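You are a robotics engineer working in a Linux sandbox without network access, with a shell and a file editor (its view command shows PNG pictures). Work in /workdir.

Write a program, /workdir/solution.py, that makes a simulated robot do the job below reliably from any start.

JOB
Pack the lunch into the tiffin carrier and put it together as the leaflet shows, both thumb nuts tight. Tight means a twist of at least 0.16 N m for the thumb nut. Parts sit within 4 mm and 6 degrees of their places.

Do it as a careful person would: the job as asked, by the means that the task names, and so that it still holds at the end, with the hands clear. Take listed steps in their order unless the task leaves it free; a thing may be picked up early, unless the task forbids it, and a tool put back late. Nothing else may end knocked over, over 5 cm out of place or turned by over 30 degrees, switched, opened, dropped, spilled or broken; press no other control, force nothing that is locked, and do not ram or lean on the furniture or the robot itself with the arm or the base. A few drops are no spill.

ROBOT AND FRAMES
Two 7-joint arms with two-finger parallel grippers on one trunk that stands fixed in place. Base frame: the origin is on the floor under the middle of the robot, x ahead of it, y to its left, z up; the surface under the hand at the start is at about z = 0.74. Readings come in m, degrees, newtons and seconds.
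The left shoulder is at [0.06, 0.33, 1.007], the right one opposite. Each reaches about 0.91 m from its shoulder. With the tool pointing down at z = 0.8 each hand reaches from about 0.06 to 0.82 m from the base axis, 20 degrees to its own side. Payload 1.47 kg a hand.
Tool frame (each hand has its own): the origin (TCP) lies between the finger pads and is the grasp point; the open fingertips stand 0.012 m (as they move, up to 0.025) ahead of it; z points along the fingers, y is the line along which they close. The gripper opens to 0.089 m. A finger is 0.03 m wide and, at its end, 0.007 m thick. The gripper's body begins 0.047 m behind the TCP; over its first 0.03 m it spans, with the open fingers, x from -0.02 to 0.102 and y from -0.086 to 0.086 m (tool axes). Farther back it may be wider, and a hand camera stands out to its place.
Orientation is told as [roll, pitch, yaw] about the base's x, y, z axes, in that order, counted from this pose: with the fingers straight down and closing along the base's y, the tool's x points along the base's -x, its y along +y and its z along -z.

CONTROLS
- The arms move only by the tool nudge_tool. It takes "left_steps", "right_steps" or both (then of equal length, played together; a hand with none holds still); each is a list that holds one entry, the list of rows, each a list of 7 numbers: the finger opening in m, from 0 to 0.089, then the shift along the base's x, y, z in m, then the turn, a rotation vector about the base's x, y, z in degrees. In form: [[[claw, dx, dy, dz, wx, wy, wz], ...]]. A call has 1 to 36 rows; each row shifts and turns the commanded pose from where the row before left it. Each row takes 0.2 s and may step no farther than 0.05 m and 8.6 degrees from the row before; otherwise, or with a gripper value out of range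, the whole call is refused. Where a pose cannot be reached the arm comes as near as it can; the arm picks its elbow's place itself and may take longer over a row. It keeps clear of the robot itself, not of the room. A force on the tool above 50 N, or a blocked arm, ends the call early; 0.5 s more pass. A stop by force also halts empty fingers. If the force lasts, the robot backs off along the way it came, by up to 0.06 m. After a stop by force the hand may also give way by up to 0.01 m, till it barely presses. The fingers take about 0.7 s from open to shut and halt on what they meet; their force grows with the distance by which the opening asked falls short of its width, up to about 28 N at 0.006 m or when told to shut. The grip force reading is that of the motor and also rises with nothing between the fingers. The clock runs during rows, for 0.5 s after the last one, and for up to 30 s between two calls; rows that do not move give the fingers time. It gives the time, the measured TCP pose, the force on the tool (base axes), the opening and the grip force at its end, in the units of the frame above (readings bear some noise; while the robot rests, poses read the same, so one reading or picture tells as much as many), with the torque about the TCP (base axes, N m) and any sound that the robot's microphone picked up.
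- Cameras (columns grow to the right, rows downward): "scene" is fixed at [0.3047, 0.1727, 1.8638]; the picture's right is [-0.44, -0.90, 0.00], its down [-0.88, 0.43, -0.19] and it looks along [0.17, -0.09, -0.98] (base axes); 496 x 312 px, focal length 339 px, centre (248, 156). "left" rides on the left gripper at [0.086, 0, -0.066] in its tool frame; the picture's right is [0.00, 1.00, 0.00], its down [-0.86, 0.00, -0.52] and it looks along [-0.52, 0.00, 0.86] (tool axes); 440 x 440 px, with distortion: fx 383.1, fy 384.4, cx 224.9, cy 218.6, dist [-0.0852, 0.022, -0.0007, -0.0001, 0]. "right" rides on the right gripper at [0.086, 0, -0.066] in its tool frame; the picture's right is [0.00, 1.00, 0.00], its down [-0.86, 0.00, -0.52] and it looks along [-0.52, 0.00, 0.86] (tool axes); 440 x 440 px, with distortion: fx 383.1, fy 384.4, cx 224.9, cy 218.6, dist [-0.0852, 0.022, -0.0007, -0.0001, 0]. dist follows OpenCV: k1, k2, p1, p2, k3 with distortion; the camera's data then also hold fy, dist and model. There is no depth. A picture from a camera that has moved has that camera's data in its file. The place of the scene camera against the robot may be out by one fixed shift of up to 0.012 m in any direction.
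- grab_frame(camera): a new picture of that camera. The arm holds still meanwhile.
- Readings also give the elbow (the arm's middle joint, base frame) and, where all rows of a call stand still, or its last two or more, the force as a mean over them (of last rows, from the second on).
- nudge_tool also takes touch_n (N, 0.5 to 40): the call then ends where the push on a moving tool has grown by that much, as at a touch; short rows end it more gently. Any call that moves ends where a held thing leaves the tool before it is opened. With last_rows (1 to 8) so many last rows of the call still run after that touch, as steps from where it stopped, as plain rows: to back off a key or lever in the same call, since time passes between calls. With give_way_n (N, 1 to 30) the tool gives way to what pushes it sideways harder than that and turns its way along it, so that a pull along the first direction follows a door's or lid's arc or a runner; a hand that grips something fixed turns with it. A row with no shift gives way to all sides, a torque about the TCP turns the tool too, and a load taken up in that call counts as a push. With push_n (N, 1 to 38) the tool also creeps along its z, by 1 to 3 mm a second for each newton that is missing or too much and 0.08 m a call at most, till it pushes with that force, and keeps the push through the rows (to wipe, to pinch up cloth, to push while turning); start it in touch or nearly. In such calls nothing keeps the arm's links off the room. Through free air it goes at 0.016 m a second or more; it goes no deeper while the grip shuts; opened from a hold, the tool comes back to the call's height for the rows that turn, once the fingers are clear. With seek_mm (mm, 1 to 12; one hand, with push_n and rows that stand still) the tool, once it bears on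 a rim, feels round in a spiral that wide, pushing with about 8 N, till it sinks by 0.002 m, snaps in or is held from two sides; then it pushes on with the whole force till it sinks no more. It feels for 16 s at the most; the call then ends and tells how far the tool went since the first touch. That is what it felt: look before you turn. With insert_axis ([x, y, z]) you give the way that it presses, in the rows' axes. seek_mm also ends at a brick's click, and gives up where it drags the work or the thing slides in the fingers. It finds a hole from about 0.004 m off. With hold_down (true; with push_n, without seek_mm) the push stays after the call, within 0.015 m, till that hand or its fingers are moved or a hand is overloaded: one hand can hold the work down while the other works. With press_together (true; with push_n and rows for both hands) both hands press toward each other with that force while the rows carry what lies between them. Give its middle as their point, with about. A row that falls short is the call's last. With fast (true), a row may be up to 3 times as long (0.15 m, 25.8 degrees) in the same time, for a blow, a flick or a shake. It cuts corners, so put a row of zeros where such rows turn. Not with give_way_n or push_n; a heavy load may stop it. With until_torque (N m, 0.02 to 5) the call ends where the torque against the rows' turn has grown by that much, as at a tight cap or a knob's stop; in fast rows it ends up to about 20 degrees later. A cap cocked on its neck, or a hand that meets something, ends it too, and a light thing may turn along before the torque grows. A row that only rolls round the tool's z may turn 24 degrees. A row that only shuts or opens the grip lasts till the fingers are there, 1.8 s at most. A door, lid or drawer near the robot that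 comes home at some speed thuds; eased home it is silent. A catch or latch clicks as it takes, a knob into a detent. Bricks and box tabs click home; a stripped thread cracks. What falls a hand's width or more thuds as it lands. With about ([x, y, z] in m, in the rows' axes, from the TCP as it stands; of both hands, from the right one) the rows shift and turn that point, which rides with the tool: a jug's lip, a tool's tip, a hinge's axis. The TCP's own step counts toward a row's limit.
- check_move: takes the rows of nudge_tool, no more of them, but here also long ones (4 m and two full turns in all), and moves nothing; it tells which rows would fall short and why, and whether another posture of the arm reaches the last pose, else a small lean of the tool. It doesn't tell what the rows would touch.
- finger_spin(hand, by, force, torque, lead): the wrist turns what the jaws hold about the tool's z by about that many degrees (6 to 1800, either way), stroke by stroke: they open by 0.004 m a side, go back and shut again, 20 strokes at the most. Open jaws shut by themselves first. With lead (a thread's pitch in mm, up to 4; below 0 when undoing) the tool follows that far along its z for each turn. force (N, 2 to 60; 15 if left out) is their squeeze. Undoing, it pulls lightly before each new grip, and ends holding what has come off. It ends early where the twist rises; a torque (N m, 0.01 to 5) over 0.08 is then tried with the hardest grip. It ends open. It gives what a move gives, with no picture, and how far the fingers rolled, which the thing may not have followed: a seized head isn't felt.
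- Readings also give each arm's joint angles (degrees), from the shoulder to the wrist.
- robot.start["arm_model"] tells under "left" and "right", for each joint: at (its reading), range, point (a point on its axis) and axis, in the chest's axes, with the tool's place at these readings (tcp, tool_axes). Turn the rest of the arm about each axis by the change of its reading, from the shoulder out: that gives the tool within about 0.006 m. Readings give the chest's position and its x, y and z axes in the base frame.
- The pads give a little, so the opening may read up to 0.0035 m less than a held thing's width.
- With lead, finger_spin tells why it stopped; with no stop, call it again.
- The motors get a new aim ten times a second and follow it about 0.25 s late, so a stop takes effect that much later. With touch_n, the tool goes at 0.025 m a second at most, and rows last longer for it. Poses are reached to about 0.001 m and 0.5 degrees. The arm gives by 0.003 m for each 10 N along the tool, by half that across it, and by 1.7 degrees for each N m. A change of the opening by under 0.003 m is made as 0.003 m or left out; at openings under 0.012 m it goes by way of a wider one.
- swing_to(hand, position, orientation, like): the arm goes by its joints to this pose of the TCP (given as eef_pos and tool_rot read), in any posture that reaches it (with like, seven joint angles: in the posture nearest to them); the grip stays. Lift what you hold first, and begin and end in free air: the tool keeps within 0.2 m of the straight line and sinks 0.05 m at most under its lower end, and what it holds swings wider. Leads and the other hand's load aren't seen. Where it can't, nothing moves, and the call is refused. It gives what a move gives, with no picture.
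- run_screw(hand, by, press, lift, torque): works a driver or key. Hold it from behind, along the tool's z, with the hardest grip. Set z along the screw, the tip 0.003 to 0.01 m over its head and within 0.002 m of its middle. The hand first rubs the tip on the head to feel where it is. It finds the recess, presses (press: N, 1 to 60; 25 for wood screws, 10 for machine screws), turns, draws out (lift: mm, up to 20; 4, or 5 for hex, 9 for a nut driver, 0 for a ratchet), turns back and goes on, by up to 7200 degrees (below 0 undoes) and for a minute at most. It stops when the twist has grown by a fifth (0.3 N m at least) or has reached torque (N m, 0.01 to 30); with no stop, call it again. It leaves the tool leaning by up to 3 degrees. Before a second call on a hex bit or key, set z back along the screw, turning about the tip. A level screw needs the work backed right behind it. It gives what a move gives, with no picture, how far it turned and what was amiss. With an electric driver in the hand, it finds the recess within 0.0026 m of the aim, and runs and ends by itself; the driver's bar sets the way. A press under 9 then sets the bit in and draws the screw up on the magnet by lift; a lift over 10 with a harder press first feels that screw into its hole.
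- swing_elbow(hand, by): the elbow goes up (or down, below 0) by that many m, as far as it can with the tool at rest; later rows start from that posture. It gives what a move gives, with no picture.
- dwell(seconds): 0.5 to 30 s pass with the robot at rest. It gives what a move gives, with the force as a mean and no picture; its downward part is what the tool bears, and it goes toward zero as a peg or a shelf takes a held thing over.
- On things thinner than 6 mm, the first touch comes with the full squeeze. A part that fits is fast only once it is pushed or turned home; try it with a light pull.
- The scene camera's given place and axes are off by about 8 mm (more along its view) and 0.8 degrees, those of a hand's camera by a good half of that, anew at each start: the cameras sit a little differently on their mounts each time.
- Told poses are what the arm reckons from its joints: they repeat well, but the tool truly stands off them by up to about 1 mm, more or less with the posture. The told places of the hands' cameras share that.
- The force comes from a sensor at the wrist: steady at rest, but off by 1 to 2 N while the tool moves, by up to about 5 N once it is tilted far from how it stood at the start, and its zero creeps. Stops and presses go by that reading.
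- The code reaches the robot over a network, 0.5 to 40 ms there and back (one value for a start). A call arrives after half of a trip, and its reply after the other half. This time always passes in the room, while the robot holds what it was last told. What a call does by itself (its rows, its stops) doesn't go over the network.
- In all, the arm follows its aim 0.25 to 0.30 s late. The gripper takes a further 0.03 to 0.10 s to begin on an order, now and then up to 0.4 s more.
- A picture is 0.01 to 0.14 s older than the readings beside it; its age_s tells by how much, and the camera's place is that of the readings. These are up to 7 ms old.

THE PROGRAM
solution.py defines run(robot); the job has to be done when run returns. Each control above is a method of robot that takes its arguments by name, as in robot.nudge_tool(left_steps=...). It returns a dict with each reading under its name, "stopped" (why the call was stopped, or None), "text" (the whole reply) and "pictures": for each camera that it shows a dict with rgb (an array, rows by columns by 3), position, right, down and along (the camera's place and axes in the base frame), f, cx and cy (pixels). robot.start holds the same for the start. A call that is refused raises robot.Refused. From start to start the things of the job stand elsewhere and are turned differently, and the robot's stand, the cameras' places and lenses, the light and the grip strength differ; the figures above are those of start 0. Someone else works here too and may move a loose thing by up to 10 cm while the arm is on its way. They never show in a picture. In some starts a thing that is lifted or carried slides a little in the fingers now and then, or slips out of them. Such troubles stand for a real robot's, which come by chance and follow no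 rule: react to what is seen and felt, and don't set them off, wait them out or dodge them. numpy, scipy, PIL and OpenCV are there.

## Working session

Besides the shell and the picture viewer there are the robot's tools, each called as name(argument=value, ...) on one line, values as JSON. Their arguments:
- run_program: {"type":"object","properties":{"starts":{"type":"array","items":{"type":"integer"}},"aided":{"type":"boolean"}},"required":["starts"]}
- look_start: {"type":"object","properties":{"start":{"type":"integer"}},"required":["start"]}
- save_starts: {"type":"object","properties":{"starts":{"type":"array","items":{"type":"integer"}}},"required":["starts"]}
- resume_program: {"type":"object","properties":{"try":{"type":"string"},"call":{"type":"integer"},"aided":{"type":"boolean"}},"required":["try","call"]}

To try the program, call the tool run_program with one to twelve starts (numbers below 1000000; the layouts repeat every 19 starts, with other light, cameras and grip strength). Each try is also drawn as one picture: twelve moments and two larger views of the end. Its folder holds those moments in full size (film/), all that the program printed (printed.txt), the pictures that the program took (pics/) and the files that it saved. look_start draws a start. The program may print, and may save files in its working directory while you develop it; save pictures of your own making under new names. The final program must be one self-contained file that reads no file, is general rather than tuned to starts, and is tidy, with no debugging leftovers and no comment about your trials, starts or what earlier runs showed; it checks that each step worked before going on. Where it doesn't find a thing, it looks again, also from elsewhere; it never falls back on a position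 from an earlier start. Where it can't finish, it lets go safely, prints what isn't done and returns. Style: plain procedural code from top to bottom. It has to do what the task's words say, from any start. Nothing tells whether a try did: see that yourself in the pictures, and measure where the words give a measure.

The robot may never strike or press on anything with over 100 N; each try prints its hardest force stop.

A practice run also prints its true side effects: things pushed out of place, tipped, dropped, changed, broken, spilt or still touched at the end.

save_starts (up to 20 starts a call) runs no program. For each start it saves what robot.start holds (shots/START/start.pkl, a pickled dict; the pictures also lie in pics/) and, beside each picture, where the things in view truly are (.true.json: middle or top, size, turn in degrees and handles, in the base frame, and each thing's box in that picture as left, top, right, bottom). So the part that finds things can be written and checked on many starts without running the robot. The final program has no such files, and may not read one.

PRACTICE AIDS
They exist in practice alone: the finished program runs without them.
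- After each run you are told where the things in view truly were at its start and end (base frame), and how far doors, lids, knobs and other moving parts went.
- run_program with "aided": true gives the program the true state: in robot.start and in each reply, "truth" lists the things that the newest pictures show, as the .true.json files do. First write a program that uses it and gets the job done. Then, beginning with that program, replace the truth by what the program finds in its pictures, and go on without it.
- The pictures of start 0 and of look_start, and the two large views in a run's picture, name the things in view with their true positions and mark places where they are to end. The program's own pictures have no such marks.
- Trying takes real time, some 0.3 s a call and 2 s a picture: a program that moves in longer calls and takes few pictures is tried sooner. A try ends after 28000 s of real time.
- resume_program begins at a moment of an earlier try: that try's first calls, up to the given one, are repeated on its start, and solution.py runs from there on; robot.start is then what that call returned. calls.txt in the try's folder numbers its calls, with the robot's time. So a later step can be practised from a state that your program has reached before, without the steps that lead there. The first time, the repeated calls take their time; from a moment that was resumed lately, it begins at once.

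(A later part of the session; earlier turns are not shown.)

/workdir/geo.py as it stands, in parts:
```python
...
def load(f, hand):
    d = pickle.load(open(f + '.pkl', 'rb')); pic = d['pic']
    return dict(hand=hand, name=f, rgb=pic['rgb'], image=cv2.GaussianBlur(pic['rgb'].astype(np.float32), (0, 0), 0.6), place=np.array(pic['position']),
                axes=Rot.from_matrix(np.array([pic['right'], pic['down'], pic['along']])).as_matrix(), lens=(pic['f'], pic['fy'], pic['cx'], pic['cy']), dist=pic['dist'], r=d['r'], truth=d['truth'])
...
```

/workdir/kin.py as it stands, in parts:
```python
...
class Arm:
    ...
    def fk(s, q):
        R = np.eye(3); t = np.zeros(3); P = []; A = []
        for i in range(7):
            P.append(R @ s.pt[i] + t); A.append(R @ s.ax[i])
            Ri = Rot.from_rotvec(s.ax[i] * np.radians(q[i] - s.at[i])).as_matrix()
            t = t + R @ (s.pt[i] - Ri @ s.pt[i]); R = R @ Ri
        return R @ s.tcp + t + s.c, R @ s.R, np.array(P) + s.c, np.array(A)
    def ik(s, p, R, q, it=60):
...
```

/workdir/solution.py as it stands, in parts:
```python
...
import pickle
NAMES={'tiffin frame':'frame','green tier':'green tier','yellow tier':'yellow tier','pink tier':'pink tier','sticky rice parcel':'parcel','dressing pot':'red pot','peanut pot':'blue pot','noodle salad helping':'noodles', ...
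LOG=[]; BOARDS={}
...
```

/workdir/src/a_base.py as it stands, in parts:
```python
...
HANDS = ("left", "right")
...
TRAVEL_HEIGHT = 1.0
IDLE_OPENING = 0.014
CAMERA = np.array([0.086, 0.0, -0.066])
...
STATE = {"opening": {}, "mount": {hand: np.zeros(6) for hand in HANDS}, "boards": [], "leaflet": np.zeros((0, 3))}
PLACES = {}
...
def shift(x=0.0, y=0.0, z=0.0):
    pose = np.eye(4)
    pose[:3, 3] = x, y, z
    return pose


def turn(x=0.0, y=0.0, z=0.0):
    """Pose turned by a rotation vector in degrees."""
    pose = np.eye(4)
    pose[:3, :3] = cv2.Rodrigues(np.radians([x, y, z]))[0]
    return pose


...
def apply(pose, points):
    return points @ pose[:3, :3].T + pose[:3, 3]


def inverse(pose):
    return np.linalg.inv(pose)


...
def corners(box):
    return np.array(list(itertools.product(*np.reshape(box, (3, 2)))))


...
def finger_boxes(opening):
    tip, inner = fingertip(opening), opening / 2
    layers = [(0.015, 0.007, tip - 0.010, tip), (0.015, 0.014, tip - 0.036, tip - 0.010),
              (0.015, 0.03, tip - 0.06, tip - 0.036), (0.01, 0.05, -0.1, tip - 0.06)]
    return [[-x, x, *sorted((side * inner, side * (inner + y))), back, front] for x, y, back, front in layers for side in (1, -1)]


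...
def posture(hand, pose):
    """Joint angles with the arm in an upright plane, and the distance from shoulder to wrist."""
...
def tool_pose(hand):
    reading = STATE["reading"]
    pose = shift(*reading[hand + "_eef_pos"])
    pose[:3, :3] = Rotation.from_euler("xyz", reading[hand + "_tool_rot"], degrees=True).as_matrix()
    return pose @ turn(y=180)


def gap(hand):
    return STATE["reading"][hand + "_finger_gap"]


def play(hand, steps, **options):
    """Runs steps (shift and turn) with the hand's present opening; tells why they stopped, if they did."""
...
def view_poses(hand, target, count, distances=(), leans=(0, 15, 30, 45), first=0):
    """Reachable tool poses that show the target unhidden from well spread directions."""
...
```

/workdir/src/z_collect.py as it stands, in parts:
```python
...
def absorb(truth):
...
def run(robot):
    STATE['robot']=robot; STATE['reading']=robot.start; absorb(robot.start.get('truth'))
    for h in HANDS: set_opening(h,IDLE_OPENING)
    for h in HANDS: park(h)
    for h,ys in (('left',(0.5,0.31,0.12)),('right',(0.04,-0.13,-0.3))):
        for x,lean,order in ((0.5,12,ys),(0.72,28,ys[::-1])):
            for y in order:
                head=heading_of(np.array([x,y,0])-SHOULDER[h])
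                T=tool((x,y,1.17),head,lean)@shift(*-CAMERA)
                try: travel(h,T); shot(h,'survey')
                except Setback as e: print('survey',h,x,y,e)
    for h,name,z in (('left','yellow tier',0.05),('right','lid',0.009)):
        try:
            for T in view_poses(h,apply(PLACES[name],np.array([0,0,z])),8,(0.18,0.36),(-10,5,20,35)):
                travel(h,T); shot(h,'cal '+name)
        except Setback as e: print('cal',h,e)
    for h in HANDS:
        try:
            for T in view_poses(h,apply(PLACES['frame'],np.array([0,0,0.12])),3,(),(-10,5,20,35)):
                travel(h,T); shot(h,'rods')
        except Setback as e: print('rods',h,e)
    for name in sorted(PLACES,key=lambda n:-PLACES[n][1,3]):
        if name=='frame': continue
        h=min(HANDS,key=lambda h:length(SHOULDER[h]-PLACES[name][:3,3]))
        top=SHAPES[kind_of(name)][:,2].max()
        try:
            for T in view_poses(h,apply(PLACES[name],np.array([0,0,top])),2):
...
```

View /workdir/v/a.png

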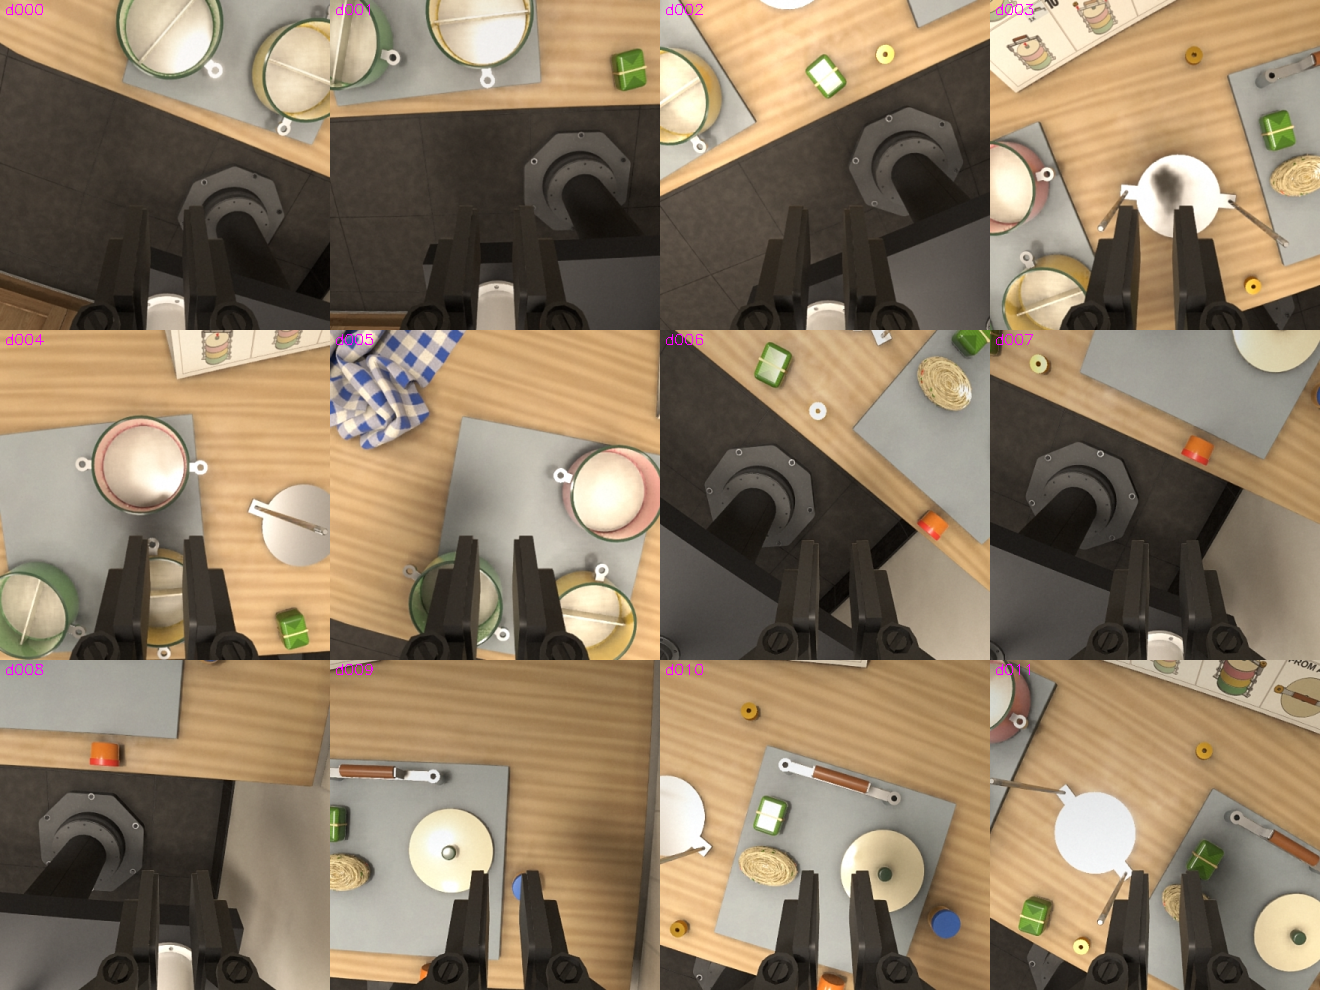

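View /workdir/v/b.png

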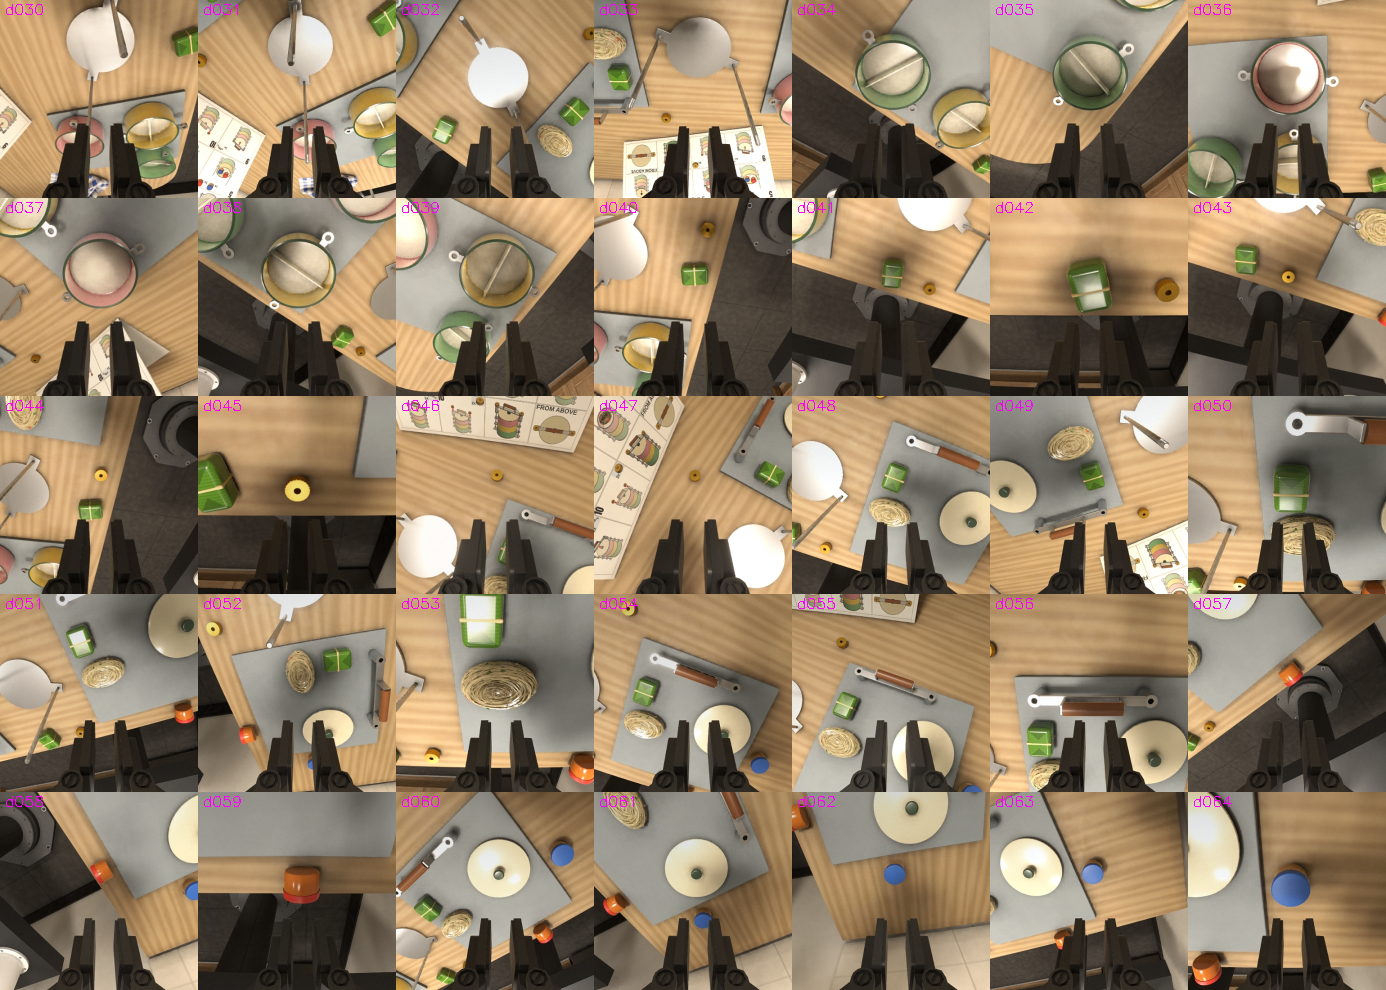

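```bash
cd /workdir && sed -i 's/^IDLE_OPENING = 0.014/IDLE_OPENING = 0.089/' src/a_base.py && python - <<'EOF'
s=open('src/z_collect.py').read()
s=s.replace("((0.5,12,ys),(0.72,28,ys[::-1]))","((0.52,18,ys),(0.72,26,ys[::-1]))")
s=s.replace("np.array([0,0,0.12])),3,(),(-10,5,20,35))","np.array([0,0,0.11])),4,(0.29,),(-15,0,15))")
open('src/z_collect.py','w').write(s)
EOF
cat src/a_base.py src/z_collect.py > solution.py
```

```text
(no output)
```

run_program(starts=[0,1,3,8,9,12,15,23,25], aided=true)

```text
start 0: the program ran to its end; ended at 289 s after 250 calls; force stops 0; side effects: none; picture: runs/014_start0/film.png
truly, at the start (base frame, m): tiffin frame middle [0.596, 0.069, 0.838], turned -32.0 degrees; green tier middle [0.408, 0.451, 0.776], turned -153.0 degrees; yellow tier middle [0.634, 0.271, 0.776], turned -11.0 degrees; pink tier middle [0.657, 0.457, 0.776], turned 14.0 degrees; sticky rice parcel middle [0.423, -0.163, 0.764], turned 107.0 degrees; dressing pot middle [0.395, -0.271, 0.765], turned -109.0 degrees; sticky rice parcel middle [0.42, 0.003, 0.754], turned 122.0 degrees; peanut pot middle [0.39, -0.391, 0.76], turned 72.0 degrees; noodle salad helping middle [0.523, -0.135, 0.765], turned 87.0 degrees; tiffin lid middle [0.554, -0.302, 0.764], turned 87.0 degrees; carrying handle middle [0.665, -0.208, 0.788], turned 87.0 degrees; thumb nut middle [0.748, -0.041, 0.747], turned 174.0 degrees; thumb nut middle [0.584, -0.137, 0.757], turned 162.0 degrees; lunch board middle [0.538, -0.231, 0.745], turned -93.0 degrees; tier board middle [0.532, 0.354, 0.745], turned -86.0 degrees
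truly, at the end (base frame, m): tiffin frame middle [0.596, 0.069, 0.838], turned -32.0 degrees; green tier middle [0.408, 0.451, 0.776], turned -153.0 degrees; yellow tier middle [0.634, 0.271, 0.776], turned -11.0 degrees; pink tier middle [0.657, 0.457, 0.776], turned 14.0 degrees; sticky rice parcel middle [0.423, -0.163, 0.764], turned 107.0 degrees; dressing pot middle [0.395, -0.271, 0.765], turned -109.0 degrees; sticky rice parcel middle [0.42, 0.003, 0.754], turned 122.0 degrees; peanut pot middle [0.39, -0.391, 0.76], turned 72.0 degrees; noodle salad helping middle [0.523, -0.135, 0.765], turned 87.0 degrees; tiffin lid middle [0.554, -0.302, 0.764], turned 87.0 degrees; carrying handle middle [0.665, -0.208, 0.788], turned 87.0 degrees; thumb nut middle [0.748, -0.041, 0.747], turned 174.0 degrees; thumb nut middle [0.584, -0.137, 0.757], turned 162.0 degrees; lunch board middle [0.538, -0.231, 0.745], turned -93.0 degrees; tier board middle [0.532, 0.354, 0.745], turned -86.0 degrees
68 pictures

start 1: the program ran to its end; ended at 273 s after 248 calls; force stops 0; side effects: none; picture: runs/014_start1/film.png
truly, at the start (base frame, m): tiffin frame middle [0.634, -0.022, 0.838], turned 176.0 degrees; green tier middle [0.466, 0.349, 0.776], turned -133.0 degrees; yellow tier middle [0.529, 0.171, 0.776], turned -178.0 degrees; pink tier middle [0.754, 0.304, 0.776], turned -54.0 degrees; sticky rice parcel middle [0.665, 0.089, 0.76], turned -88.0 degrees; dressing pot middle [0.417, -0.074, 0.755], turned -129.0 degrees; sticky rice parcel middle [0.404, -0.378, 0.759], turned -80.0 degrees; peanut pot middle [0.643, -0.301, 0.765], turned 178.0 degrees; noodle salad helping middle [0.528, -0.198, 0.765], turned -142.0 degrees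; tiffin lid middle [0.595, -0.402, 0.764], turned 86.0 degrees; carrying handle middle [0.706, -0.308, 0.788], turned 86.0 degrees; thumb nut middle [0.641, -0.126, 0.747], turned 77.0 degrees; thumb nut middle [0.767, -0.207, 0.747], turned 43.0 degrees; lunch board middle [0.579, -0.331, 0.745], turned -94.0 degrees; tier board middle [0.607, 0.25, 0.745], turned -88.0 degrees
truly, at the end (base frame, m): tiffin frame middle [0.634, -0.022, 0.838], turned 176.0 degrees; green tier middle [0.466, 0.349, 0.776], turned -133.0 degrees; yellow tier middle [0.529, 0.171, 0.776], turned -178.0 degrees; pink tier middle [0.754, 0.304, 0.776], turned -54.0 degrees; sticky rice parcel middle [0.665, 0.089, 0.76], turned -88.0 degrees; dressing pot middle [0.417, -0.074, 0.755], turned -129.0 degrees; sticky rice parcel middle [0.404, -0.378, 0.759], turned -80.0 degrees; peanut pot middle [0.643, -0.301, 0.765], turned 178.0 degrees; noodle salad helping middle [0.528, -0.198, 0.765], turned -142.0 degrees; tiffin lid middle [0.595, -0.402, 0.764], turned 86.0 degrees; carrying handle middle [0.706, -0.308, 0.788], turned 86.0 degrees; lunch board middle [0.579, -0.331, 0.745], turned -94.0 degrees
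68 pictures

start 3: the program ran to its end; ended at 279 s after 238 calls; force stops 0; side effects: none; picture: runs/014_start3/film.png
truly, at the start (base frame, m): tiffin frame middle [0.416, 0.119, 0.838], turned -79.0 degrees; green tier middle [0.326, 0.511, 0.776], turned -159.0 degrees; yellow tier middle [0.343, 0.323, 0.776], turned -90.0 degrees; pink tier middle [0.562, 0.433, 0.776], turned 111.0 degrees; sticky rice parcel middle [0.414, -0.335, 0.759], turned 6.0 degrees; dressing pot middle [0.5, -0.038, 0.765], turned 138.0 degrees; sticky rice parcel middle [0.267, 0.111, 0.754], turned 126.0 degrees; peanut pot middle [0.293, -0.344, 0.755], turned 97.0 degrees; noodle salad helping middle [0.42, -0.065, 0.765], turned 90.0 degrees; tiffin lid middle [0.469, -0.208, 0.764], turned 1.0 degrees; carrying handle middle [0.565, -0.13, 0.788], turned 90.0 degrees; thumb nut middle [0.261, -0.22, 0.747], turned 165.0 degrees; thumb nut middle [0.336, -0.192, 0.757], turned 68.0 degrees; lunch board middle [0.44, -0.16, 0.745], turned -90.0 degrees; tier board middle [0.44, 0.416, 0.745], turned -89.0 degrees
truly, at the end (base frame, m): tiffin frame middle [0.416, 0.119, 0.838], turned -79.0 degrees; green tier middle [0.326, 0.511, 0.776], turned -159.0 degrees; yellow tier middle [0.343, 0.323, 0.776], turned -90.0 degrees; pink tier middle [0.562, 0.433, 0.776], turned 111.0 degrees; sticky rice parcel middle [0.414, -0.335, 0.759], turned 6.0 degrees; dressing pot middle [0.5, -0.038, 0.765], turned 138.0 degrees; sticky rice parcel middle [0.267, 0.111, 0.754], turned 126.0 degrees; peanut pot middle [0.293, -0.344, 0.755], turned 97.0 degrees; noodle salad helping middle [0.42, -0.065, 0.765], turned 90.0 degrees; tiffin lid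 middle [0.469, -0.208, 0.764], turned 1.0 degrees; carrying handle middle [0.565, -0.13, 0.788], turned 90.0 degrees; thumb nut middle [0.261, -0.22, 0.747], turned 165.0 degrees; thumb nut middle [0.336, -0.192, 0.757], turned 68.0 degrees; tier board middle [0.44, 0.416, 0.745], turned -89.0 degrees; lunch board middle [0.44, -0.16, 0.745], turned -90.0 degrees
66 pictures

start 8: the program ran to its end; ended at 280 s after 241 calls; force stops 0; side effects: none; picture: runs/014_start8/film.png
truly, at the start (base frame, m): tiffin frame middle [0.545, 0.155, 0.838], turned 16.0 degrees; green tier middle [0.422, 0.504, 0.776], turned -171.0 degrees; yellow tier middle [0.49, 0.331, 0.776], turned 10.0 degrees; pink tier middle [0.615, 0.534, 0.776], turned -168.0 degrees; sticky rice parcel middle [0.313, 0.129, 0.754], turned 21.0 degrees; dressing pot middle [0.404, -0.048, 0.765], turned -19.0 degrees; sticky rice parcel middle [0.322, -0.182, 0.759], turned 5.0 degrees; peanut pot middle [0.313, -0.032, 0.755], turned -179.0 degrees; noodle salad helping middle [0.501, 0.005, 0.765], turned 175.0 degrees; tiffin lid middle [0.51, -0.18, 0.764], turned 90.0 degrees; carrying handle middle [0.615, -0.08, 0.788], turned 90.0 degrees; thumb nut middle [0.349, 0.197, 0.747], turned -176.0 degrees; thumb nut middle [0.357, -0.286, 0.747], turned 29.0 degrees; lunch board middle [0.49, -0.11, 0.745], turned -90.0 degrees; tier board middle [0.513, 0.439, 0.745], turned -81.0 degrees; tiffin leaflet middle [0.827, 0.162, 0.873], turned -88.0 degrees
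truly, at the end (base frame, m): tiffin frame middle [0.545, 0.155, 0.838], turned 16.0 degrees; green tier middle [0.422, 0.504, 0.776], turned -171.0 degrees; yellow tier middle [0.49, 0.331, 0.776], turned 10.0 degrees; pink tier middle [0.615, 0.534, 0.776], turned -168.0 degrees; sticky rice parcel middle [0.313, 0.129, 0.754], turned 21.0 degrees; dressing pot middle [0.404, -0.048, 0.765], turned -19.0 degrees; sticky rice parcel middle [0.322, -0.182, 0.759], turned 5.0 degrees; peanut pot middle [0.313, -0.032, 0.755], turned -179.0 degrees; noodle salad helping middle [0.501, 0.005, 0.765], turned 175.0 degrees; tiffin lid middle [0.51, -0.18, 0.764], turned 90.0 degrees; thumb nut middle [0.349, 0.197, 0.747], turned -176.0 degrees; thumb nut middle [0.357, -0.286, 0.747], turned 29.0 degrees; tier board middle [0.513, 0.439, 0.745], turned -81.0 degrees; lunch board middle [0.49, -0.11, 0.745], turned -90.0 degrees
look parcel 2 right the right arm did not arrive: stopped (right hand): the arm was blocked; the commanded pose is now the measured one
66 pictures

start 9: the program ran to its end; ended at 278 s after 248 calls; force stops 0; side effects: none; picture: runs/014_start9/film.png
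truly, at the start (base frame, m): tiffin frame middle [0.647, 0.009, 0.838], turned 156.0 degrees; green tier middle [0.508, 0.359, 0.776], turned -167.0 degrees; yellow tier middle [0.544, 0.209, 0.776], turned -167.0 degrees; pink tier middle [0.735, 0.397, 0.776], turned -64.0 degrees; sticky rice parcel middle [0.443, -0.172, 0.764], turned -135.0 degrees; dressing pot middle [0.429, -0.305, 0.762], turned -118.0 degrees; sticky rice parcel middle [0.457, -0.398, 0.764], turned 94.0 degrees; peanut pot middle [0.44, -0.084, 0.755], turned -108.0 degrees; noodle salad helping middle [0.57, -0.185, 0.765], turned -61.0 degrees; tiffin lid middle [0.61, -0.33, 0.764], turned 90.0 degrees; carrying handle middle [0.715, -0.23, 0.788], turned 90.0 degrees; thumb nut middle [0.502, -0.257, 0.757], turned 180.0 degrees; thumb nut middle [0.464, -0.456, 0.747], turned 37.0 degrees; lunch board middle [0.59, -0.26, 0.745], turned -90.0 degrees
truly, at the end (base frame, m): tiffin frame middle [0.647, 0.009, 0.838], turned 156.0 degrees; green tier middle [0.508, 0.359, 0.776], turned -167.0 degrees; yellow tier middle [0.544, 0.209, 0.776], turned -167.0 degrees; pink tier middle [0.735, 0.397, 0.776], turned -64.0 degrees; sticky rice parcel middle [0.443, -0.172, 0.764], turned -135.0 degrees; dressing pot middle [0.429, -0.305, 0.762], turned -118.0 degrees; sticky rice parcel middle [0.457, -0.398, 0.764], turned 94.0 degrees; carrying handle middle [0.715, -0.23, 0.788], turned 90.0 degrees; thumb nut middle [0.464, -0.456, 0.747], turned 37.0 degrees; lunch board middle [0.59, -0.26, 0.745], turned -90.0 degrees
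68 pictures

start 12: the program ran to its end; ended at 286 s after 248 calls; force stops 0; side effects: none; picture: runs/014_start12/film.png
truly, at the start (base frame, m): tiffin frame middle [0.625, 0.17, 0.838], turned -90.0 degrees; green tier middle [0.504, 0.527, 0.776], turned 179.0 degrees; yellow tier middle [0.448, 0.25, 0.771], turned -91.0 degrees; pink tier middle [0.682, 0.446, 0.776], turned 89.0 degrees; sticky rice parcel middle [0.42, -0.143, 0.76], turned 94.0 degrees; dressing pot middle [0.485, -0.052, 0.765], turned 104.0 degrees; sticky rice parcel middle [0.519, 0.096, 0.754], turned -81.0 degrees; peanut pot middle [0.407, -0.235, 0.755], turned -101.0 degrees; noodle salad helping middle [0.57, -0.015, 0.765], turned 90.0 degrees; tiffin lid middle [0.593, -0.2, 0.764], turned 73.0 degrees; carrying handle middle [0.715, -0.08, 0.788], turned 90.0 degrees; thumb nut middle [0.728, 0.235, 0.747], turned 124.0 degrees; thumb nut middle [0.727, 0.076, 0.747], turned -152.0 degrees; lunch board middle [0.59, -0.11, 0.745], turned -90.0 degrees; tier board middle [0.582, 0.448, 0.745], turned -91.0 degrees
truly, at the end (base frame, m): tiffin frame middle [0.625, 0.17, 0.838], turned -90.0 degrees; green tier middle [0.504, 0.527, 0.776], turned 179.0 degrees; yellow tier middle [0.448, 0.25, 0.771], turned -91.0 degrees; pink tier middle [0.682, 0.446, 0.776], turned 89.0 degrees; sticky rice parcel middle [0.42, -0.143, 0.76], turned 94.0 degrees; sticky rice parcel middle [0.519, 0.096, 0.754], turned -81.0 degrees; peanut pot middle [0.407, -0.235, 0.755], turned -101.0 degrees; noodle salad helping middle [0.57, -0.015, 0.765], turned 90.0 degrees; tiffin lid middle [0.593, -0.2, 0.764], turned 73.0 degrees; carrying handle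 middle [0.715, -0.08, 0.788], turned 90.0 degrees; thumb nut middle [0.728, 0.235, 0.747], turned 124.0 degrees; thumb nut middle [0.727, 0.076, 0.747], turned -152.0 degrees; tier board middle [0.582, 0.448, 0.745], turned -91.0 degrees
68 pictures

start 15: the program ran to its end; ended at 286 s after 241 calls; force stops 0; side effects: none; picture: runs/014_start15/film.png
truly, at the start (base frame, m): tiffin frame middle [0.502, 0.142, 0.838], turned 86.0 degrees; green tier middle [0.32, 0.508, 0.776], turned -157.0 degrees; yellow tier middle [0.308, 0.134, 0.766], turned 91.0 degrees; pink tier middle [0.638, 0.45, 0.774], turned 48.0 degrees; sticky rice parcel middle [0.339, -0.288, 0.764], turned 107.0 degrees; dressing pot middle [0.258, -0.023, 0.755], turned 9.0 degrees; sticky rice parcel middle [0.62, -0.094, 0.754], turned 175.0 degrees; peanut pot middle [0.262, -0.237, 0.755], turned -93.0 degrees; noodle salad helping middle [0.416, -0.109, 0.765], turned -89.0 degrees; tiffin lid middle [0.46, -0.23, 0.764], turned 90.0 degrees; carrying handle middle [0.565, -0.13, 0.788], turned 90.0 degrees; thumb nut middle [0.544, 0.272, 0.757], turned -55.0 degrees; thumb nut middle [0.441, 0.014, 0.747], turned 36.0 degrees; lunch board middle [0.44, -0.16, 0.745], turned -90.0 degrees; tier board middle [0.45, 0.4, 0.745], turned -90.0 degrees
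truly, at the end (base frame, m): tiffin frame middle [0.502, 0.142, 0.838], turned 86.0 degrees; green tier middle [0.32, 0.508, 0.776], turned -157.0 degrees; yellow tier middle [0.308, 0.134, 0.766], turned 91.0 degrees; pink tier middle [0.638, 0.45, 0.774], turned 48.0 degrees; sticky rice parcel middle [0.339, -0.288, 0.764], turned 107.0 degrees; dressing pot middle [0.258, -0.023, 0.755], turned 9.0 degrees; sticky rice parcel middle [0.62, -0.094, 0.754], turned 175.0 degrees; peanut pot middle [0.262, -0.237, 0.755], turned -93.0 degrees; noodle salad helping middle [0.416, -0.109, 0.765], turned -89.0 degrees; tiffin lid middle [0.46, -0.23, 0.764], turned 90.0 degrees; carrying handle middle [0.565, -0.13, 0.788], turned 90.0 degrees; thumb nut middle [0.544, 0.272, 0.757], turned -55.0 degrees; thumb nut middle [0.441, 0.014, 0.747], turned 36.0 degrees; tier board middle [0.45, 0.4, 0.745], turned -90.0 degrees; lunch board middle [0.44, -0.16, 0.745], turned -90.0 degrees
67 pictures

start 23: the program ran to its end; ended at 277 s after 243 calls; force stops 0; side effects: none; picture: runs/014_start23/film.png
truly, at the start (base frame, m): tiffin frame middle [0.642, 0.112, 0.838], turned -113.0 degrees; green tier middle [0.541, 0.513, 0.776], turned -111.0 degrees; yellow tier middle [0.557, 0.33, 0.776], turned -176.0 degrees; pink tier middle [0.737, 0.346, 0.776], turned 86.0 degrees; sticky rice parcel middle [0.692, -0.049, 0.764], turned 89.0 degrees; dressing pot middle [0.462, -0.209, 0.76], turned -87.0 degrees; sticky rice parcel middle [0.486, 0.13, 0.754], turned -77.0 degrees; peanut pot middle [0.613, -0.344, 0.755], turned -136.0 degrees; noodle salad helping middle [0.62, -0.065, 0.765], turned 90.0 degrees; tiffin lid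 middle [0.66, -0.23, 0.764], turned 90.0 degrees; carrying handle middle [0.765, -0.13, 0.788], turned 90.0 degrees; thumb nut middle [0.83, 0.029, 0.747], turned 123.0 degrees; thumb nut middle [0.478, 0.045, 0.747], turned -87.0 degrees; lunch board middle [0.64, -0.16, 0.745], turned -90.0 degrees; tier board middle [0.632, 0.412, 0.745], turned -86.0 degrees
truly, at the end (base frame, m): tiffin frame middle [0.642, 0.112, 0.838], turned -113.0 degrees; green tier middle [0.541, 0.513, 0.776], turned -111.0 degrees; yellow tier middle [0.557, 0.33, 0.776], turned -176.0 degrees; pink tier middle [0.737, 0.346, 0.776], turned 86.0 degrees; sticky rice parcel middle [0.692, -0.049, 0.764], turned 89.0 degrees; dressing pot middle [0.462, -0.209, 0.76], turned -87.0 degrees; sticky rice parcel middle [0.486, 0.13, 0.754], turned -77.0 degrees; peanut pot middle [0.613, -0.344, 0.755], turned -136.0 degrees; noodle salad helping middle [0.62, -0.065, 0.765], turned 90.0 degrees; tiffin lid middle [0.66, -0.23, 0.764], turned 90.0 degrees; carrying handle middle [0.765, -0.13, 0.788], turned 90.0 degrees; thumb nut middle [0.83, 0.029, 0.747], turned 123.0 degrees; thumb nut middle [0.478, 0.045, 0.747], turned -87.0 degrees; tier board middle [0.632, 0.412, 0.745], turned -86.0 degrees
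67 pictures

start 25: the program ran to its end; ended at 267 s after 236 calls; force stops 0; side effects: none; picture: runs/014_start25/film.png
truly, at the start (base frame, m): tiffin frame middle [0.673, 0.101, 0.838], turned -78.0 degrees; green tier middle [0.558, 0.462, 0.776], turned 179.0 degrees; yellow tier middle [0.554, 0.308, 0.776], turned 179.0 degrees; pink tier middle [0.761, 0.47, 0.776], turned 154.0 degrees; sticky rice parcel middle [0.543, -0.412, 0.754], turned -5.0 degrees; dressing pot middle [0.694, -0.131, 0.765], turned 109.0 degrees; sticky rice parcel middle [0.466, 0.094, 0.754], turned 152.0 degrees; peanut pot middle [0.63, -0.385, 0.755], turned -99.0 degrees; noodle salad helping middle [0.62, -0.115, 0.765], turned 90.0 degrees; tiffin lid middle [0.66, -0.28, 0.764], turned 90.0 degrees; carrying handle middle [0.765, -0.18, 0.788], turned 90.0 degrees; thumb nut middle [0.458, -0.148, 0.747], turned -156.0 degrees; thumb nut middle [0.477, -0.349, 0.752], turned 88.0 degrees; lunch board middle [0.64, -0.21, 0.745], turned -90.0 degrees; tier board middle [0.636, 0.383, 0.745], turned -91.0 degrees
truly, at the end (base frame, m): tiffin frame middle [0.673, 0.101, 0.838], turned -78.0 degrees; green tier middle [0.558, 0.462, 0.776], turned 179.0 degrees; yellow tier middle [0.554, 0.308, 0.776], turned 179.0 degrees; pink tier middle [0.761, 0.47, 0.776], turned 154.0 degrees; sticky rice parcel middle [0.543, -0.412, 0.754], turned -5.0 degrees; dressing pot middle [0.694, -0.131, 0.765], turned 109.0 degrees; sticky rice parcel middle [0.466, 0.094, 0.754], turned 152.0 degrees; peanut pot middle [0.63, -0.385, 0.755], turned -99.0 degrees; noodle salad helping middle [0.62, -0.115, 0.765], turned 90.0 degrees; tiffin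 lid middle [0.66, -0.28, 0.764], turned 90.0 degrees; carrying handle middle [0.765, -0.18, 0.788], turned 90.0 degrees; thumb nut middle [0.458, -0.148, 0.747], turned -156.0 degrees; thumb nut middle [0.477, -0.349, 0.752], turned 88.0 degrees; lunch board middle [0.64, -0.21, 0.745], turned -90.0 degrees; tier board middle [0.636, 0.383, 0.745], turned -91.0 degrees
rods right the right camera cannot be brought to see [0.67 0.1  0.85]
64 pictures
```

```bash
cd /workdir && cat > dev.py <<'EOF'
import pickle,glob,sys,os,time
def build(*parts):
    g={}
    exec(compile(''.join(open('/workdir/src/'+p).read() for p in parts),'built','exec'),g)
    return g
EOF
python - <<'EOF'
from dev import *
globals().update(build('a_base.py','z_collect.py'))
from kin import Arm
L=pickle.load(open('runs/014_start8/log.pkl','rb'))
for l in L: absorb(l['truth'])
for i,l in enumerate(L[-12:]): print(len(L)-12+i,l['tag'],l['tool'][:3,3].round(2),l['joints'])
STATE['reading']={'right_joint angles':[0]*7}
a=Arm(pickle.load(open('shots/8/start.pkl','rb')),'right')
for T in view_poses('right',apply(PLACES['parcel 2'],np.array([0,0,0.028])),2):
    print(T[:3,3].round(3),T[:3,0].round(2),T[:3,2].round(2),posture('right',T))
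    q,e=a.ik(T[:3,3],T[:3,:3],posture('right',T)[0]); print(q.round(),e); print(a.fk(q)[2].round(3))
EOF
grep -n swing runs/014_start8/calls.txt | tail -12; ls runs/014_start8/film
```

```text
54 look red pot [ 0.45 -0.06  1.  ] [39.0, -1.1, -4.5, 112.6, -0.2, 68.4, 54.5]
55 look red pot [ 0.41 -0.    1.  ] [41.7, 1.0, 1.4, 110.1, -0.2, 68.8, -36.7]
56 hover red pot [ 0.4  -0.05  0.87] [36.7, 3.4, 2.8, 131.1, -0.4, 45.5, 39.6]
57 look handle [ 0.64 -0.09  1.  ] [22.5, 32.3, 0.1, 67.1, 0.1, 80.6, 42.7]
58 look handle [ 0.62 -0.05  1.  ] [24.7, 31.3, 2.2, 68.6, -1.1, 80.2, -53.2]
59 hover handle [ 0.62 -0.08  0.91] [24.3, 29.7, -0.1, 85.8, 0.1, 64.5, 24.1]
60 look lid [ 0.55 -0.21  1.  ] [15.4, 4.8, -1.7, 105.7, 0.1, 69.6, 53.8]
61 look lid [ 0.53 -0.14  1.  ] [15.8, 6.7, 6.6, 103.3, -0.9, 70.0, -37.2]
62 look parcel 2 [ 0.33 -0.18  1.  ] [27.0, -20.7, -2.7, 130.3, 5.2, 84.0, -156.6]
63 look nut 2 [ 0.39 -0.23  1.  ] [16.0, -26.7, 0.1, 136.8, 0.2, 69.8, -44.0]
64 look nut 2 [ 0.4  -0.32  1.  ] [-0.3, -26.2, 1.1, 136.3, 0.6, 69.8, 40.5]
65 hover nut 2 [ 0.36 -0.29  0.84] [11.2, -14.9, -10.8, 154.9, 13.9, 48.1, -129.0]
[ 0.324 -0.193  1.001] [-0.17  0.95  0.26] [-0.04  0.25 -0.97] (array([ 15.00459836, -38.42311608,   0.        , 146.32285277,
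         0.        ,  70.76123357, -84.8198028 ]), np.float64(0.311256354758094))
[ 20. -39.  -3. 146.  14.  71. -87.] 9.924756387466438e-05
[[ 0.06  -0.33   1.007]
 [ 0.06  -0.33   1.007]
 [-0.111 -0.394  1.236]
 [-0.072 -0.382  1.269]
 [ 0.261 -0.274  1.238]
 [ 0.261 -0.274  1.238]
 [ 0.331 -0.232  1.146]]
[ 0.333 -0.182  1.001] [-0.97  0.    0.26] [-0.26  0.   -0.97] (array([  23.68392817,  -20.61866879,    0.        ,  130.26675265,
          0.        ,   84.13882229, -157.0381767 ]), np.float64(0.386854315338416))
[  25.  -21.   -1.  130.    6.   84. -157.] 3.3751105944807473e-06
[[ 0.06  -0.33   1.007]
 [ 0.06  -0.33   1.007]
 [-0.034 -0.373  1.281]
 [ 0.011 -0.353  1.3  ]
 [ 0.33  -0.211  1.258]
 [ 0.33  -0.211  1.258]
 [ 0.372 -0.182  1.146]]
204:204 235.4 s swing_to
209:209 241.2 s swing_to
212:212 244.6 s swing_to
215:215 247.7 s swing_to
220:220 252.7 s swing_to
223:223 256.1 s swing_to
226:226 259.9 s swing_to
229:229 262.3 s swing_to
230:230 264.6 s swing_to
233:233 267.8 s swing_to
236:236 272.5 s swing_to
241:241 279.9 s swing_to
00_0s.png
01_17s.png
02_34s.png
03_57s.png
04_74s.png
05_92s.png
06_112s.png
07_135s.png
08_165s.png
09_204s.png
10_241s.png
11_280s.png
```

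View /workdir/runs/014_start8/film.png

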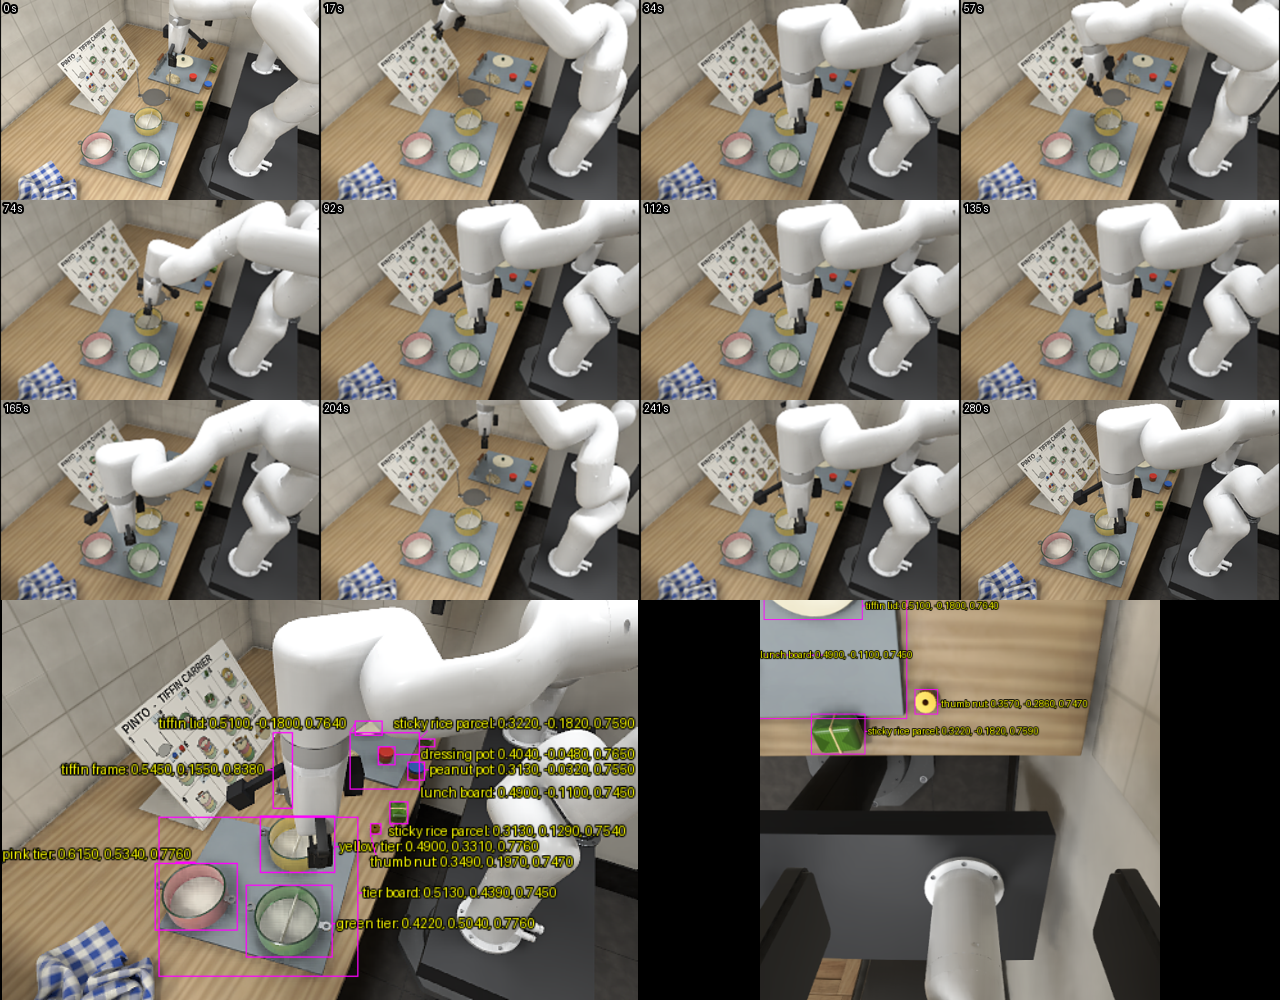

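```bash
cd /workdir
cat > src/b_camera.py <<'EOF'

# ---------------------------------------------------------------- pictures

def camera_pose(view):
    mount = STATE["mount"][view["hand"]]
    return view["told"] @ shift(*mount[:3]) @ turn(*np.degrees(mount[3:]))


def project(view, points):
    local = apply(inverse(camera_pose(view)), points)
    flat = local[:, :2] / np.maximum(local[:, 2:], 1e-3)
    square = np.minimum((flat ** 2).sum(axis=1, keepdims=True), 2.0)
    k1, k2, p1, p2, k3 = view["distortion"]
    bent = flat * (1 + square * (k1 + square * (k2 + square * k3)) + 2 * flat @ [[p2], [p1]]) + square * (p2, p1)
    return bent * view["focal"] + view["centre"]


def point_seen(view, pixel, z):
    """The point at height z that a pixel shows."""
    matrix = np.array([[view["focal"][0], 0, view["centre"][0]], [0, view["focal"][1], view["centre"][1]], [0, 0, 1]])
    flat = cv2.undistortPoints(np.reshape(pixel, (1, 1, 2)).astype(float), matrix, view["distortion"]).ravel()
    camera = camera_pose(view)
    ray = camera[:3, :3] @ (*flat, 1)
    return camera[:3, 3] + ray * (z - camera[2, 3]) / min(ray[2], -1e-3)


def sample(image, pixels):
    pixels = pixels.astype(np.float32)
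    return cv2.remap(image, pixels[..., 0], pixels[..., 1], cv2.INTER_LINEAR)


def outline_mask(view, points):
    mask = np.zeros(view["rgb"].shape[:2], np.uint8)
    return cv2.fillConvexPoly(mask, cv2.convexHull(np.clip(project(view, points), -3000, 3000).round().astype(np.int32)), 1)


def make_view(hand, shot, pose, opening):
    told = shift(*shot["position"])
    told[:3, :3] = Rotation.from_matrix(np.transpose([shot["right"], shot["down"], shot["along"]])).as_matrix()
    view = {"hand": hand, "told": told, "tool": pose, "rgb": shot["rgb"], "distortion": np.array(shot["dist"], float),
            "focal": np.array([shot["f"], shot["fy"]]), "centre": np.array([shot["cx"], shot["cy"]]),
            "image": cv2.GaussianBlur(shot["rgb"].astype(np.float32), (0, 0), 0.7)}
    fingers = sum(outline_mask(view, apply(pose, corners(box))) for box in finger_boxes(opening)[:6])
    view["free"] = cv2.erode((fingers == 0).astype(np.uint8), np.ones((7, 7)), borderValue=0)
    return view


def take_picture(hand):
    play(hand, [np.zeros(6)])
    return make_view(hand, STATE["robot"].grab_frame(camera=hand)["pictures"][hand], tool_pose(hand), gap(hand))

EOF
cat >> dev.py <<'EOF'
import numpy as np, cv2
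RUNS=sorted(glob.glob('/workdir/runs/014_*'))+sorted(glob.glob('/workdir/runs/013_*'))
NAMES={'tiffin frame':'frame','green tier':'green tier','yellow tier':'yellow tier','pink tier':'pink tier','sticky rice parcel':'parcel','dressing pot':'red pot','peanut pot':'blue pot','noodle salad helping':'noodles','tiffin lid':'lid','carrying handle':'handle','thumb nut':'nut'}
def load_run(G,run,want=None):
    L=pickle.load(open(run+'/log.pkl','rb')); V=[]; T={}
    for i,l in enumerate(L):
        for t in l['truth'] or []:
            if 'size' in t:
                n=NAMES.get(t['name'],t['name'])
                if not any(k[0]==n and np.linalg.norm(np.subtract(k[1],t['centre']))<0.01 for k in T): T[(n,tuple(t['centre']))]=t
        if want and not any(l['tag'].startswith(w) for w in want): continue
        shot=dict(l['pic']); shot['rgb']=cv2.imread(run+'/d%03d.png'%i)[...,::-1].copy()
        v=G['make_view'](l['hand'],shot,l['tool'],l['gap']); v['tag']=l['tag']; v['i']=i; v['truth']=l['truth']; V.append(v)
    truth=[dict(t,name=k[0],pose=G['shift'](t['centre'][0],t['centre'][1],t['centre'][2]-t['size'][2]/2)@G['turn'](z=t['yaw'])) for k,t in T.items()]
    return V,truth
def grid(ims,cols,name,sc=1):
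    ims=[cv2.resize(i,None,fx=sc,fy=sc,interpolation=cv2.INTER_AREA if sc<1 else cv2.INTER_CUBIC) if sc!=1 else i for i in ims]
    h=max(i.shape[0] for i in ims); w=max(i.shape[1] for i in ims); W=np.zeros((-(-len(ims)//cols)*h,cols*w,3),np.uint8)
    for k,i in enumerate(ims): W[k//cols*h:k//cols*h+i.shape[0],k%cols*w:k%cols*w+i.shape[1]]=i
    cv2.imwrite('/workdir/v/'+name+'.png',W[...,::-1])
def crop(G,v,c,half,size=110,pts=None,label=None,img=None):
    uv=G['project'](v,np.array([c]))[0]; d=np.linalg.norm(G['camera_pose'](v)[:3,3]-c); r=half*384/d; k=size/2/r
    M=np.array([[k,0,size/2-k*uv[0]],[0,k,size/2-k*uv[1]]]); im=cv2.warpAffine(v['rgb'] if img is None else img,M,(size,size),flags=cv2.INTER_CUBIC)
    if pts is not None:
        for p in G['project'](v,pts)*k+M[:,2]:
            if 0<=p[0]<size-.5 and 0<=p[1]<size-.5: im[int(p[1]+.5),int(p[0]+.5)]=(255,0,255)
    if label: cv2.putText(im,label,(2,10),0,0.35,(0,255,255),1)
    return im
EOF
python - <<'EOF'
from dev import *
G=build('a_base.py','b_camera.py'); globals().update(G)
ims=[]; fm=[]
for run in RUNS:
    V,T=load_run(G,run)
    out=[]
    for h in HANDS:
        W=[];B=[]
        for v in V:
            if v['hand']!=h or v['tag']!='survey': continue
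            hsv=cv2.cvtColor(v['image']/255,cv2.COLOR_RGB2HSV)
            W.append(v['image'][(hsv[...,0]>20)&(hsv[...,0]<42)&(hsv[...,1]>.3)&(hsv[...,1]<.65)&(hsv[...,2]>.35)&(v['free']>0)])
            for t in T:
                if 'board' in t['name']:
                    m=outline_mask(v,apply(t['pose'],corners([-.14,.14,-.14,.14,.01,.01])))&v['free']; B.append(v['image'][(m>0)&(hsv[...,1]<.2)])
        w=np.median(np.vstack(W),0); b=np.median(np.vstack(B),0); out+=[w.round(),(w/w[1]).round(2)[[0,2]],b.round(),(b/b[1]).round(2)[[0,2]]]
    print(run[-7:],*out)
    row=[]
    for t in T:
        if t['name']=='nut':
            c=np.array(t['centre'])
            for v in V:
                uv=project(v,c[None])[0]
                if (uv>15).all() and (uv<425).all() and v['free'][int(uv[1]),int(uv[0])] and (v['tag'][:6] in('survey','look n','hover ')): row.append(crop(G,v,c,0.024,64))
    ims+=(row+[row[0]*0]*20)[:20]
    if len(fm)<2 or run==RUNS[-1]: v=V[3]; fm.append((v['rgb']*(0.6+0.4*v['free'][...,None])+(1-v['free'][...,None])*np.array([60,0,0])).clip(0,255).astype(np.uint8))
grid(ims,20,'a'); grid(fm,3,'b',0.8)
EOF
```

```text
_start0 [215. 168. 117.] [1.28 0.69] [185. 175. 163.] [1.06 0.93] [200. 158. 111.] [1.27 0.7 ] [174. 168. 156.] [1.04 0.93]
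_start1 [194. 150. 103.] [1.3  0.68] [165. 154. 140.] [1.07 0.91] [187. 151. 108.] [1.23 0.71] [150. 147. 140.] [1.02 0.95]
start12 [212. 169. 114.] [1.26 0.67] [182. 174. 156.] [1.04 0.9 ] [200. 161. 109.] [1.24 0.68] [183. 179. 163.] [1.02 0.91]
start15 [206. 163. 104.] [1.27 0.64] [184. 176. 151.] [1.04 0.86] [133. 115.  80.] [1.15 0.69] [151. 166. 160.] [0.91 0.96]
start23 [233. 183. 127.] [1.27 0.7 ] [197. 188. 173.] [1.05 0.92] [203. 161. 110.] [1.26 0.68] [178. 171. 157.] [1.04 0.92]
start25 [215. 184. 138.] [1.17 0.75] [191. 197. 185.] [0.97 0.94] [196. 164. 119.] [1.2  0.73] [167. 170. 163.] [0.98 0.96]
_start3 [181. 150. 109.] [1.21 0.72] [156. 156. 150.] [1.   0.96] [165. 139. 100.] [1.18 0.72] [147. 152. 147.] [0.97 0.97]
_start8 [186. 160. 124.] [1.16 0.78] [150. 157. 156.] [0.96 1.  ] [157. 130.  97.] [1.21 0.74] [136. 138. 139.] [0.98 1.  ]
_start9 [200. 164. 120.] [1.22 0.74] [178. 177. 171.] [1.01 0.97] [144. 128.  96.] [1.13 0.75] [142. 156. 158.] [0.91 1.01]
start11 [220. 188. 138.] [1.17 0.74] [199. 206. 196.] [0.97 0.95] [187. 155. 110.] [1.21 0.71] [167. 169. 158.] [0.99 0.94]
_start4 [211. 169. 119.] [1.25 0.7 ] [180. 175. 163.] [1.03 0.93] [180. 145. 102.] [1.24 0.7 ] [164. 162. 152.] [1.01 0.94]
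_start6 [216. 173. 125.] [1.25 0.72] [184. 179. 170.] [1.03 0.95] [207. 168. 124.] [1.23 0.74] [183. 181. 177.] [1.01 0.98]
```

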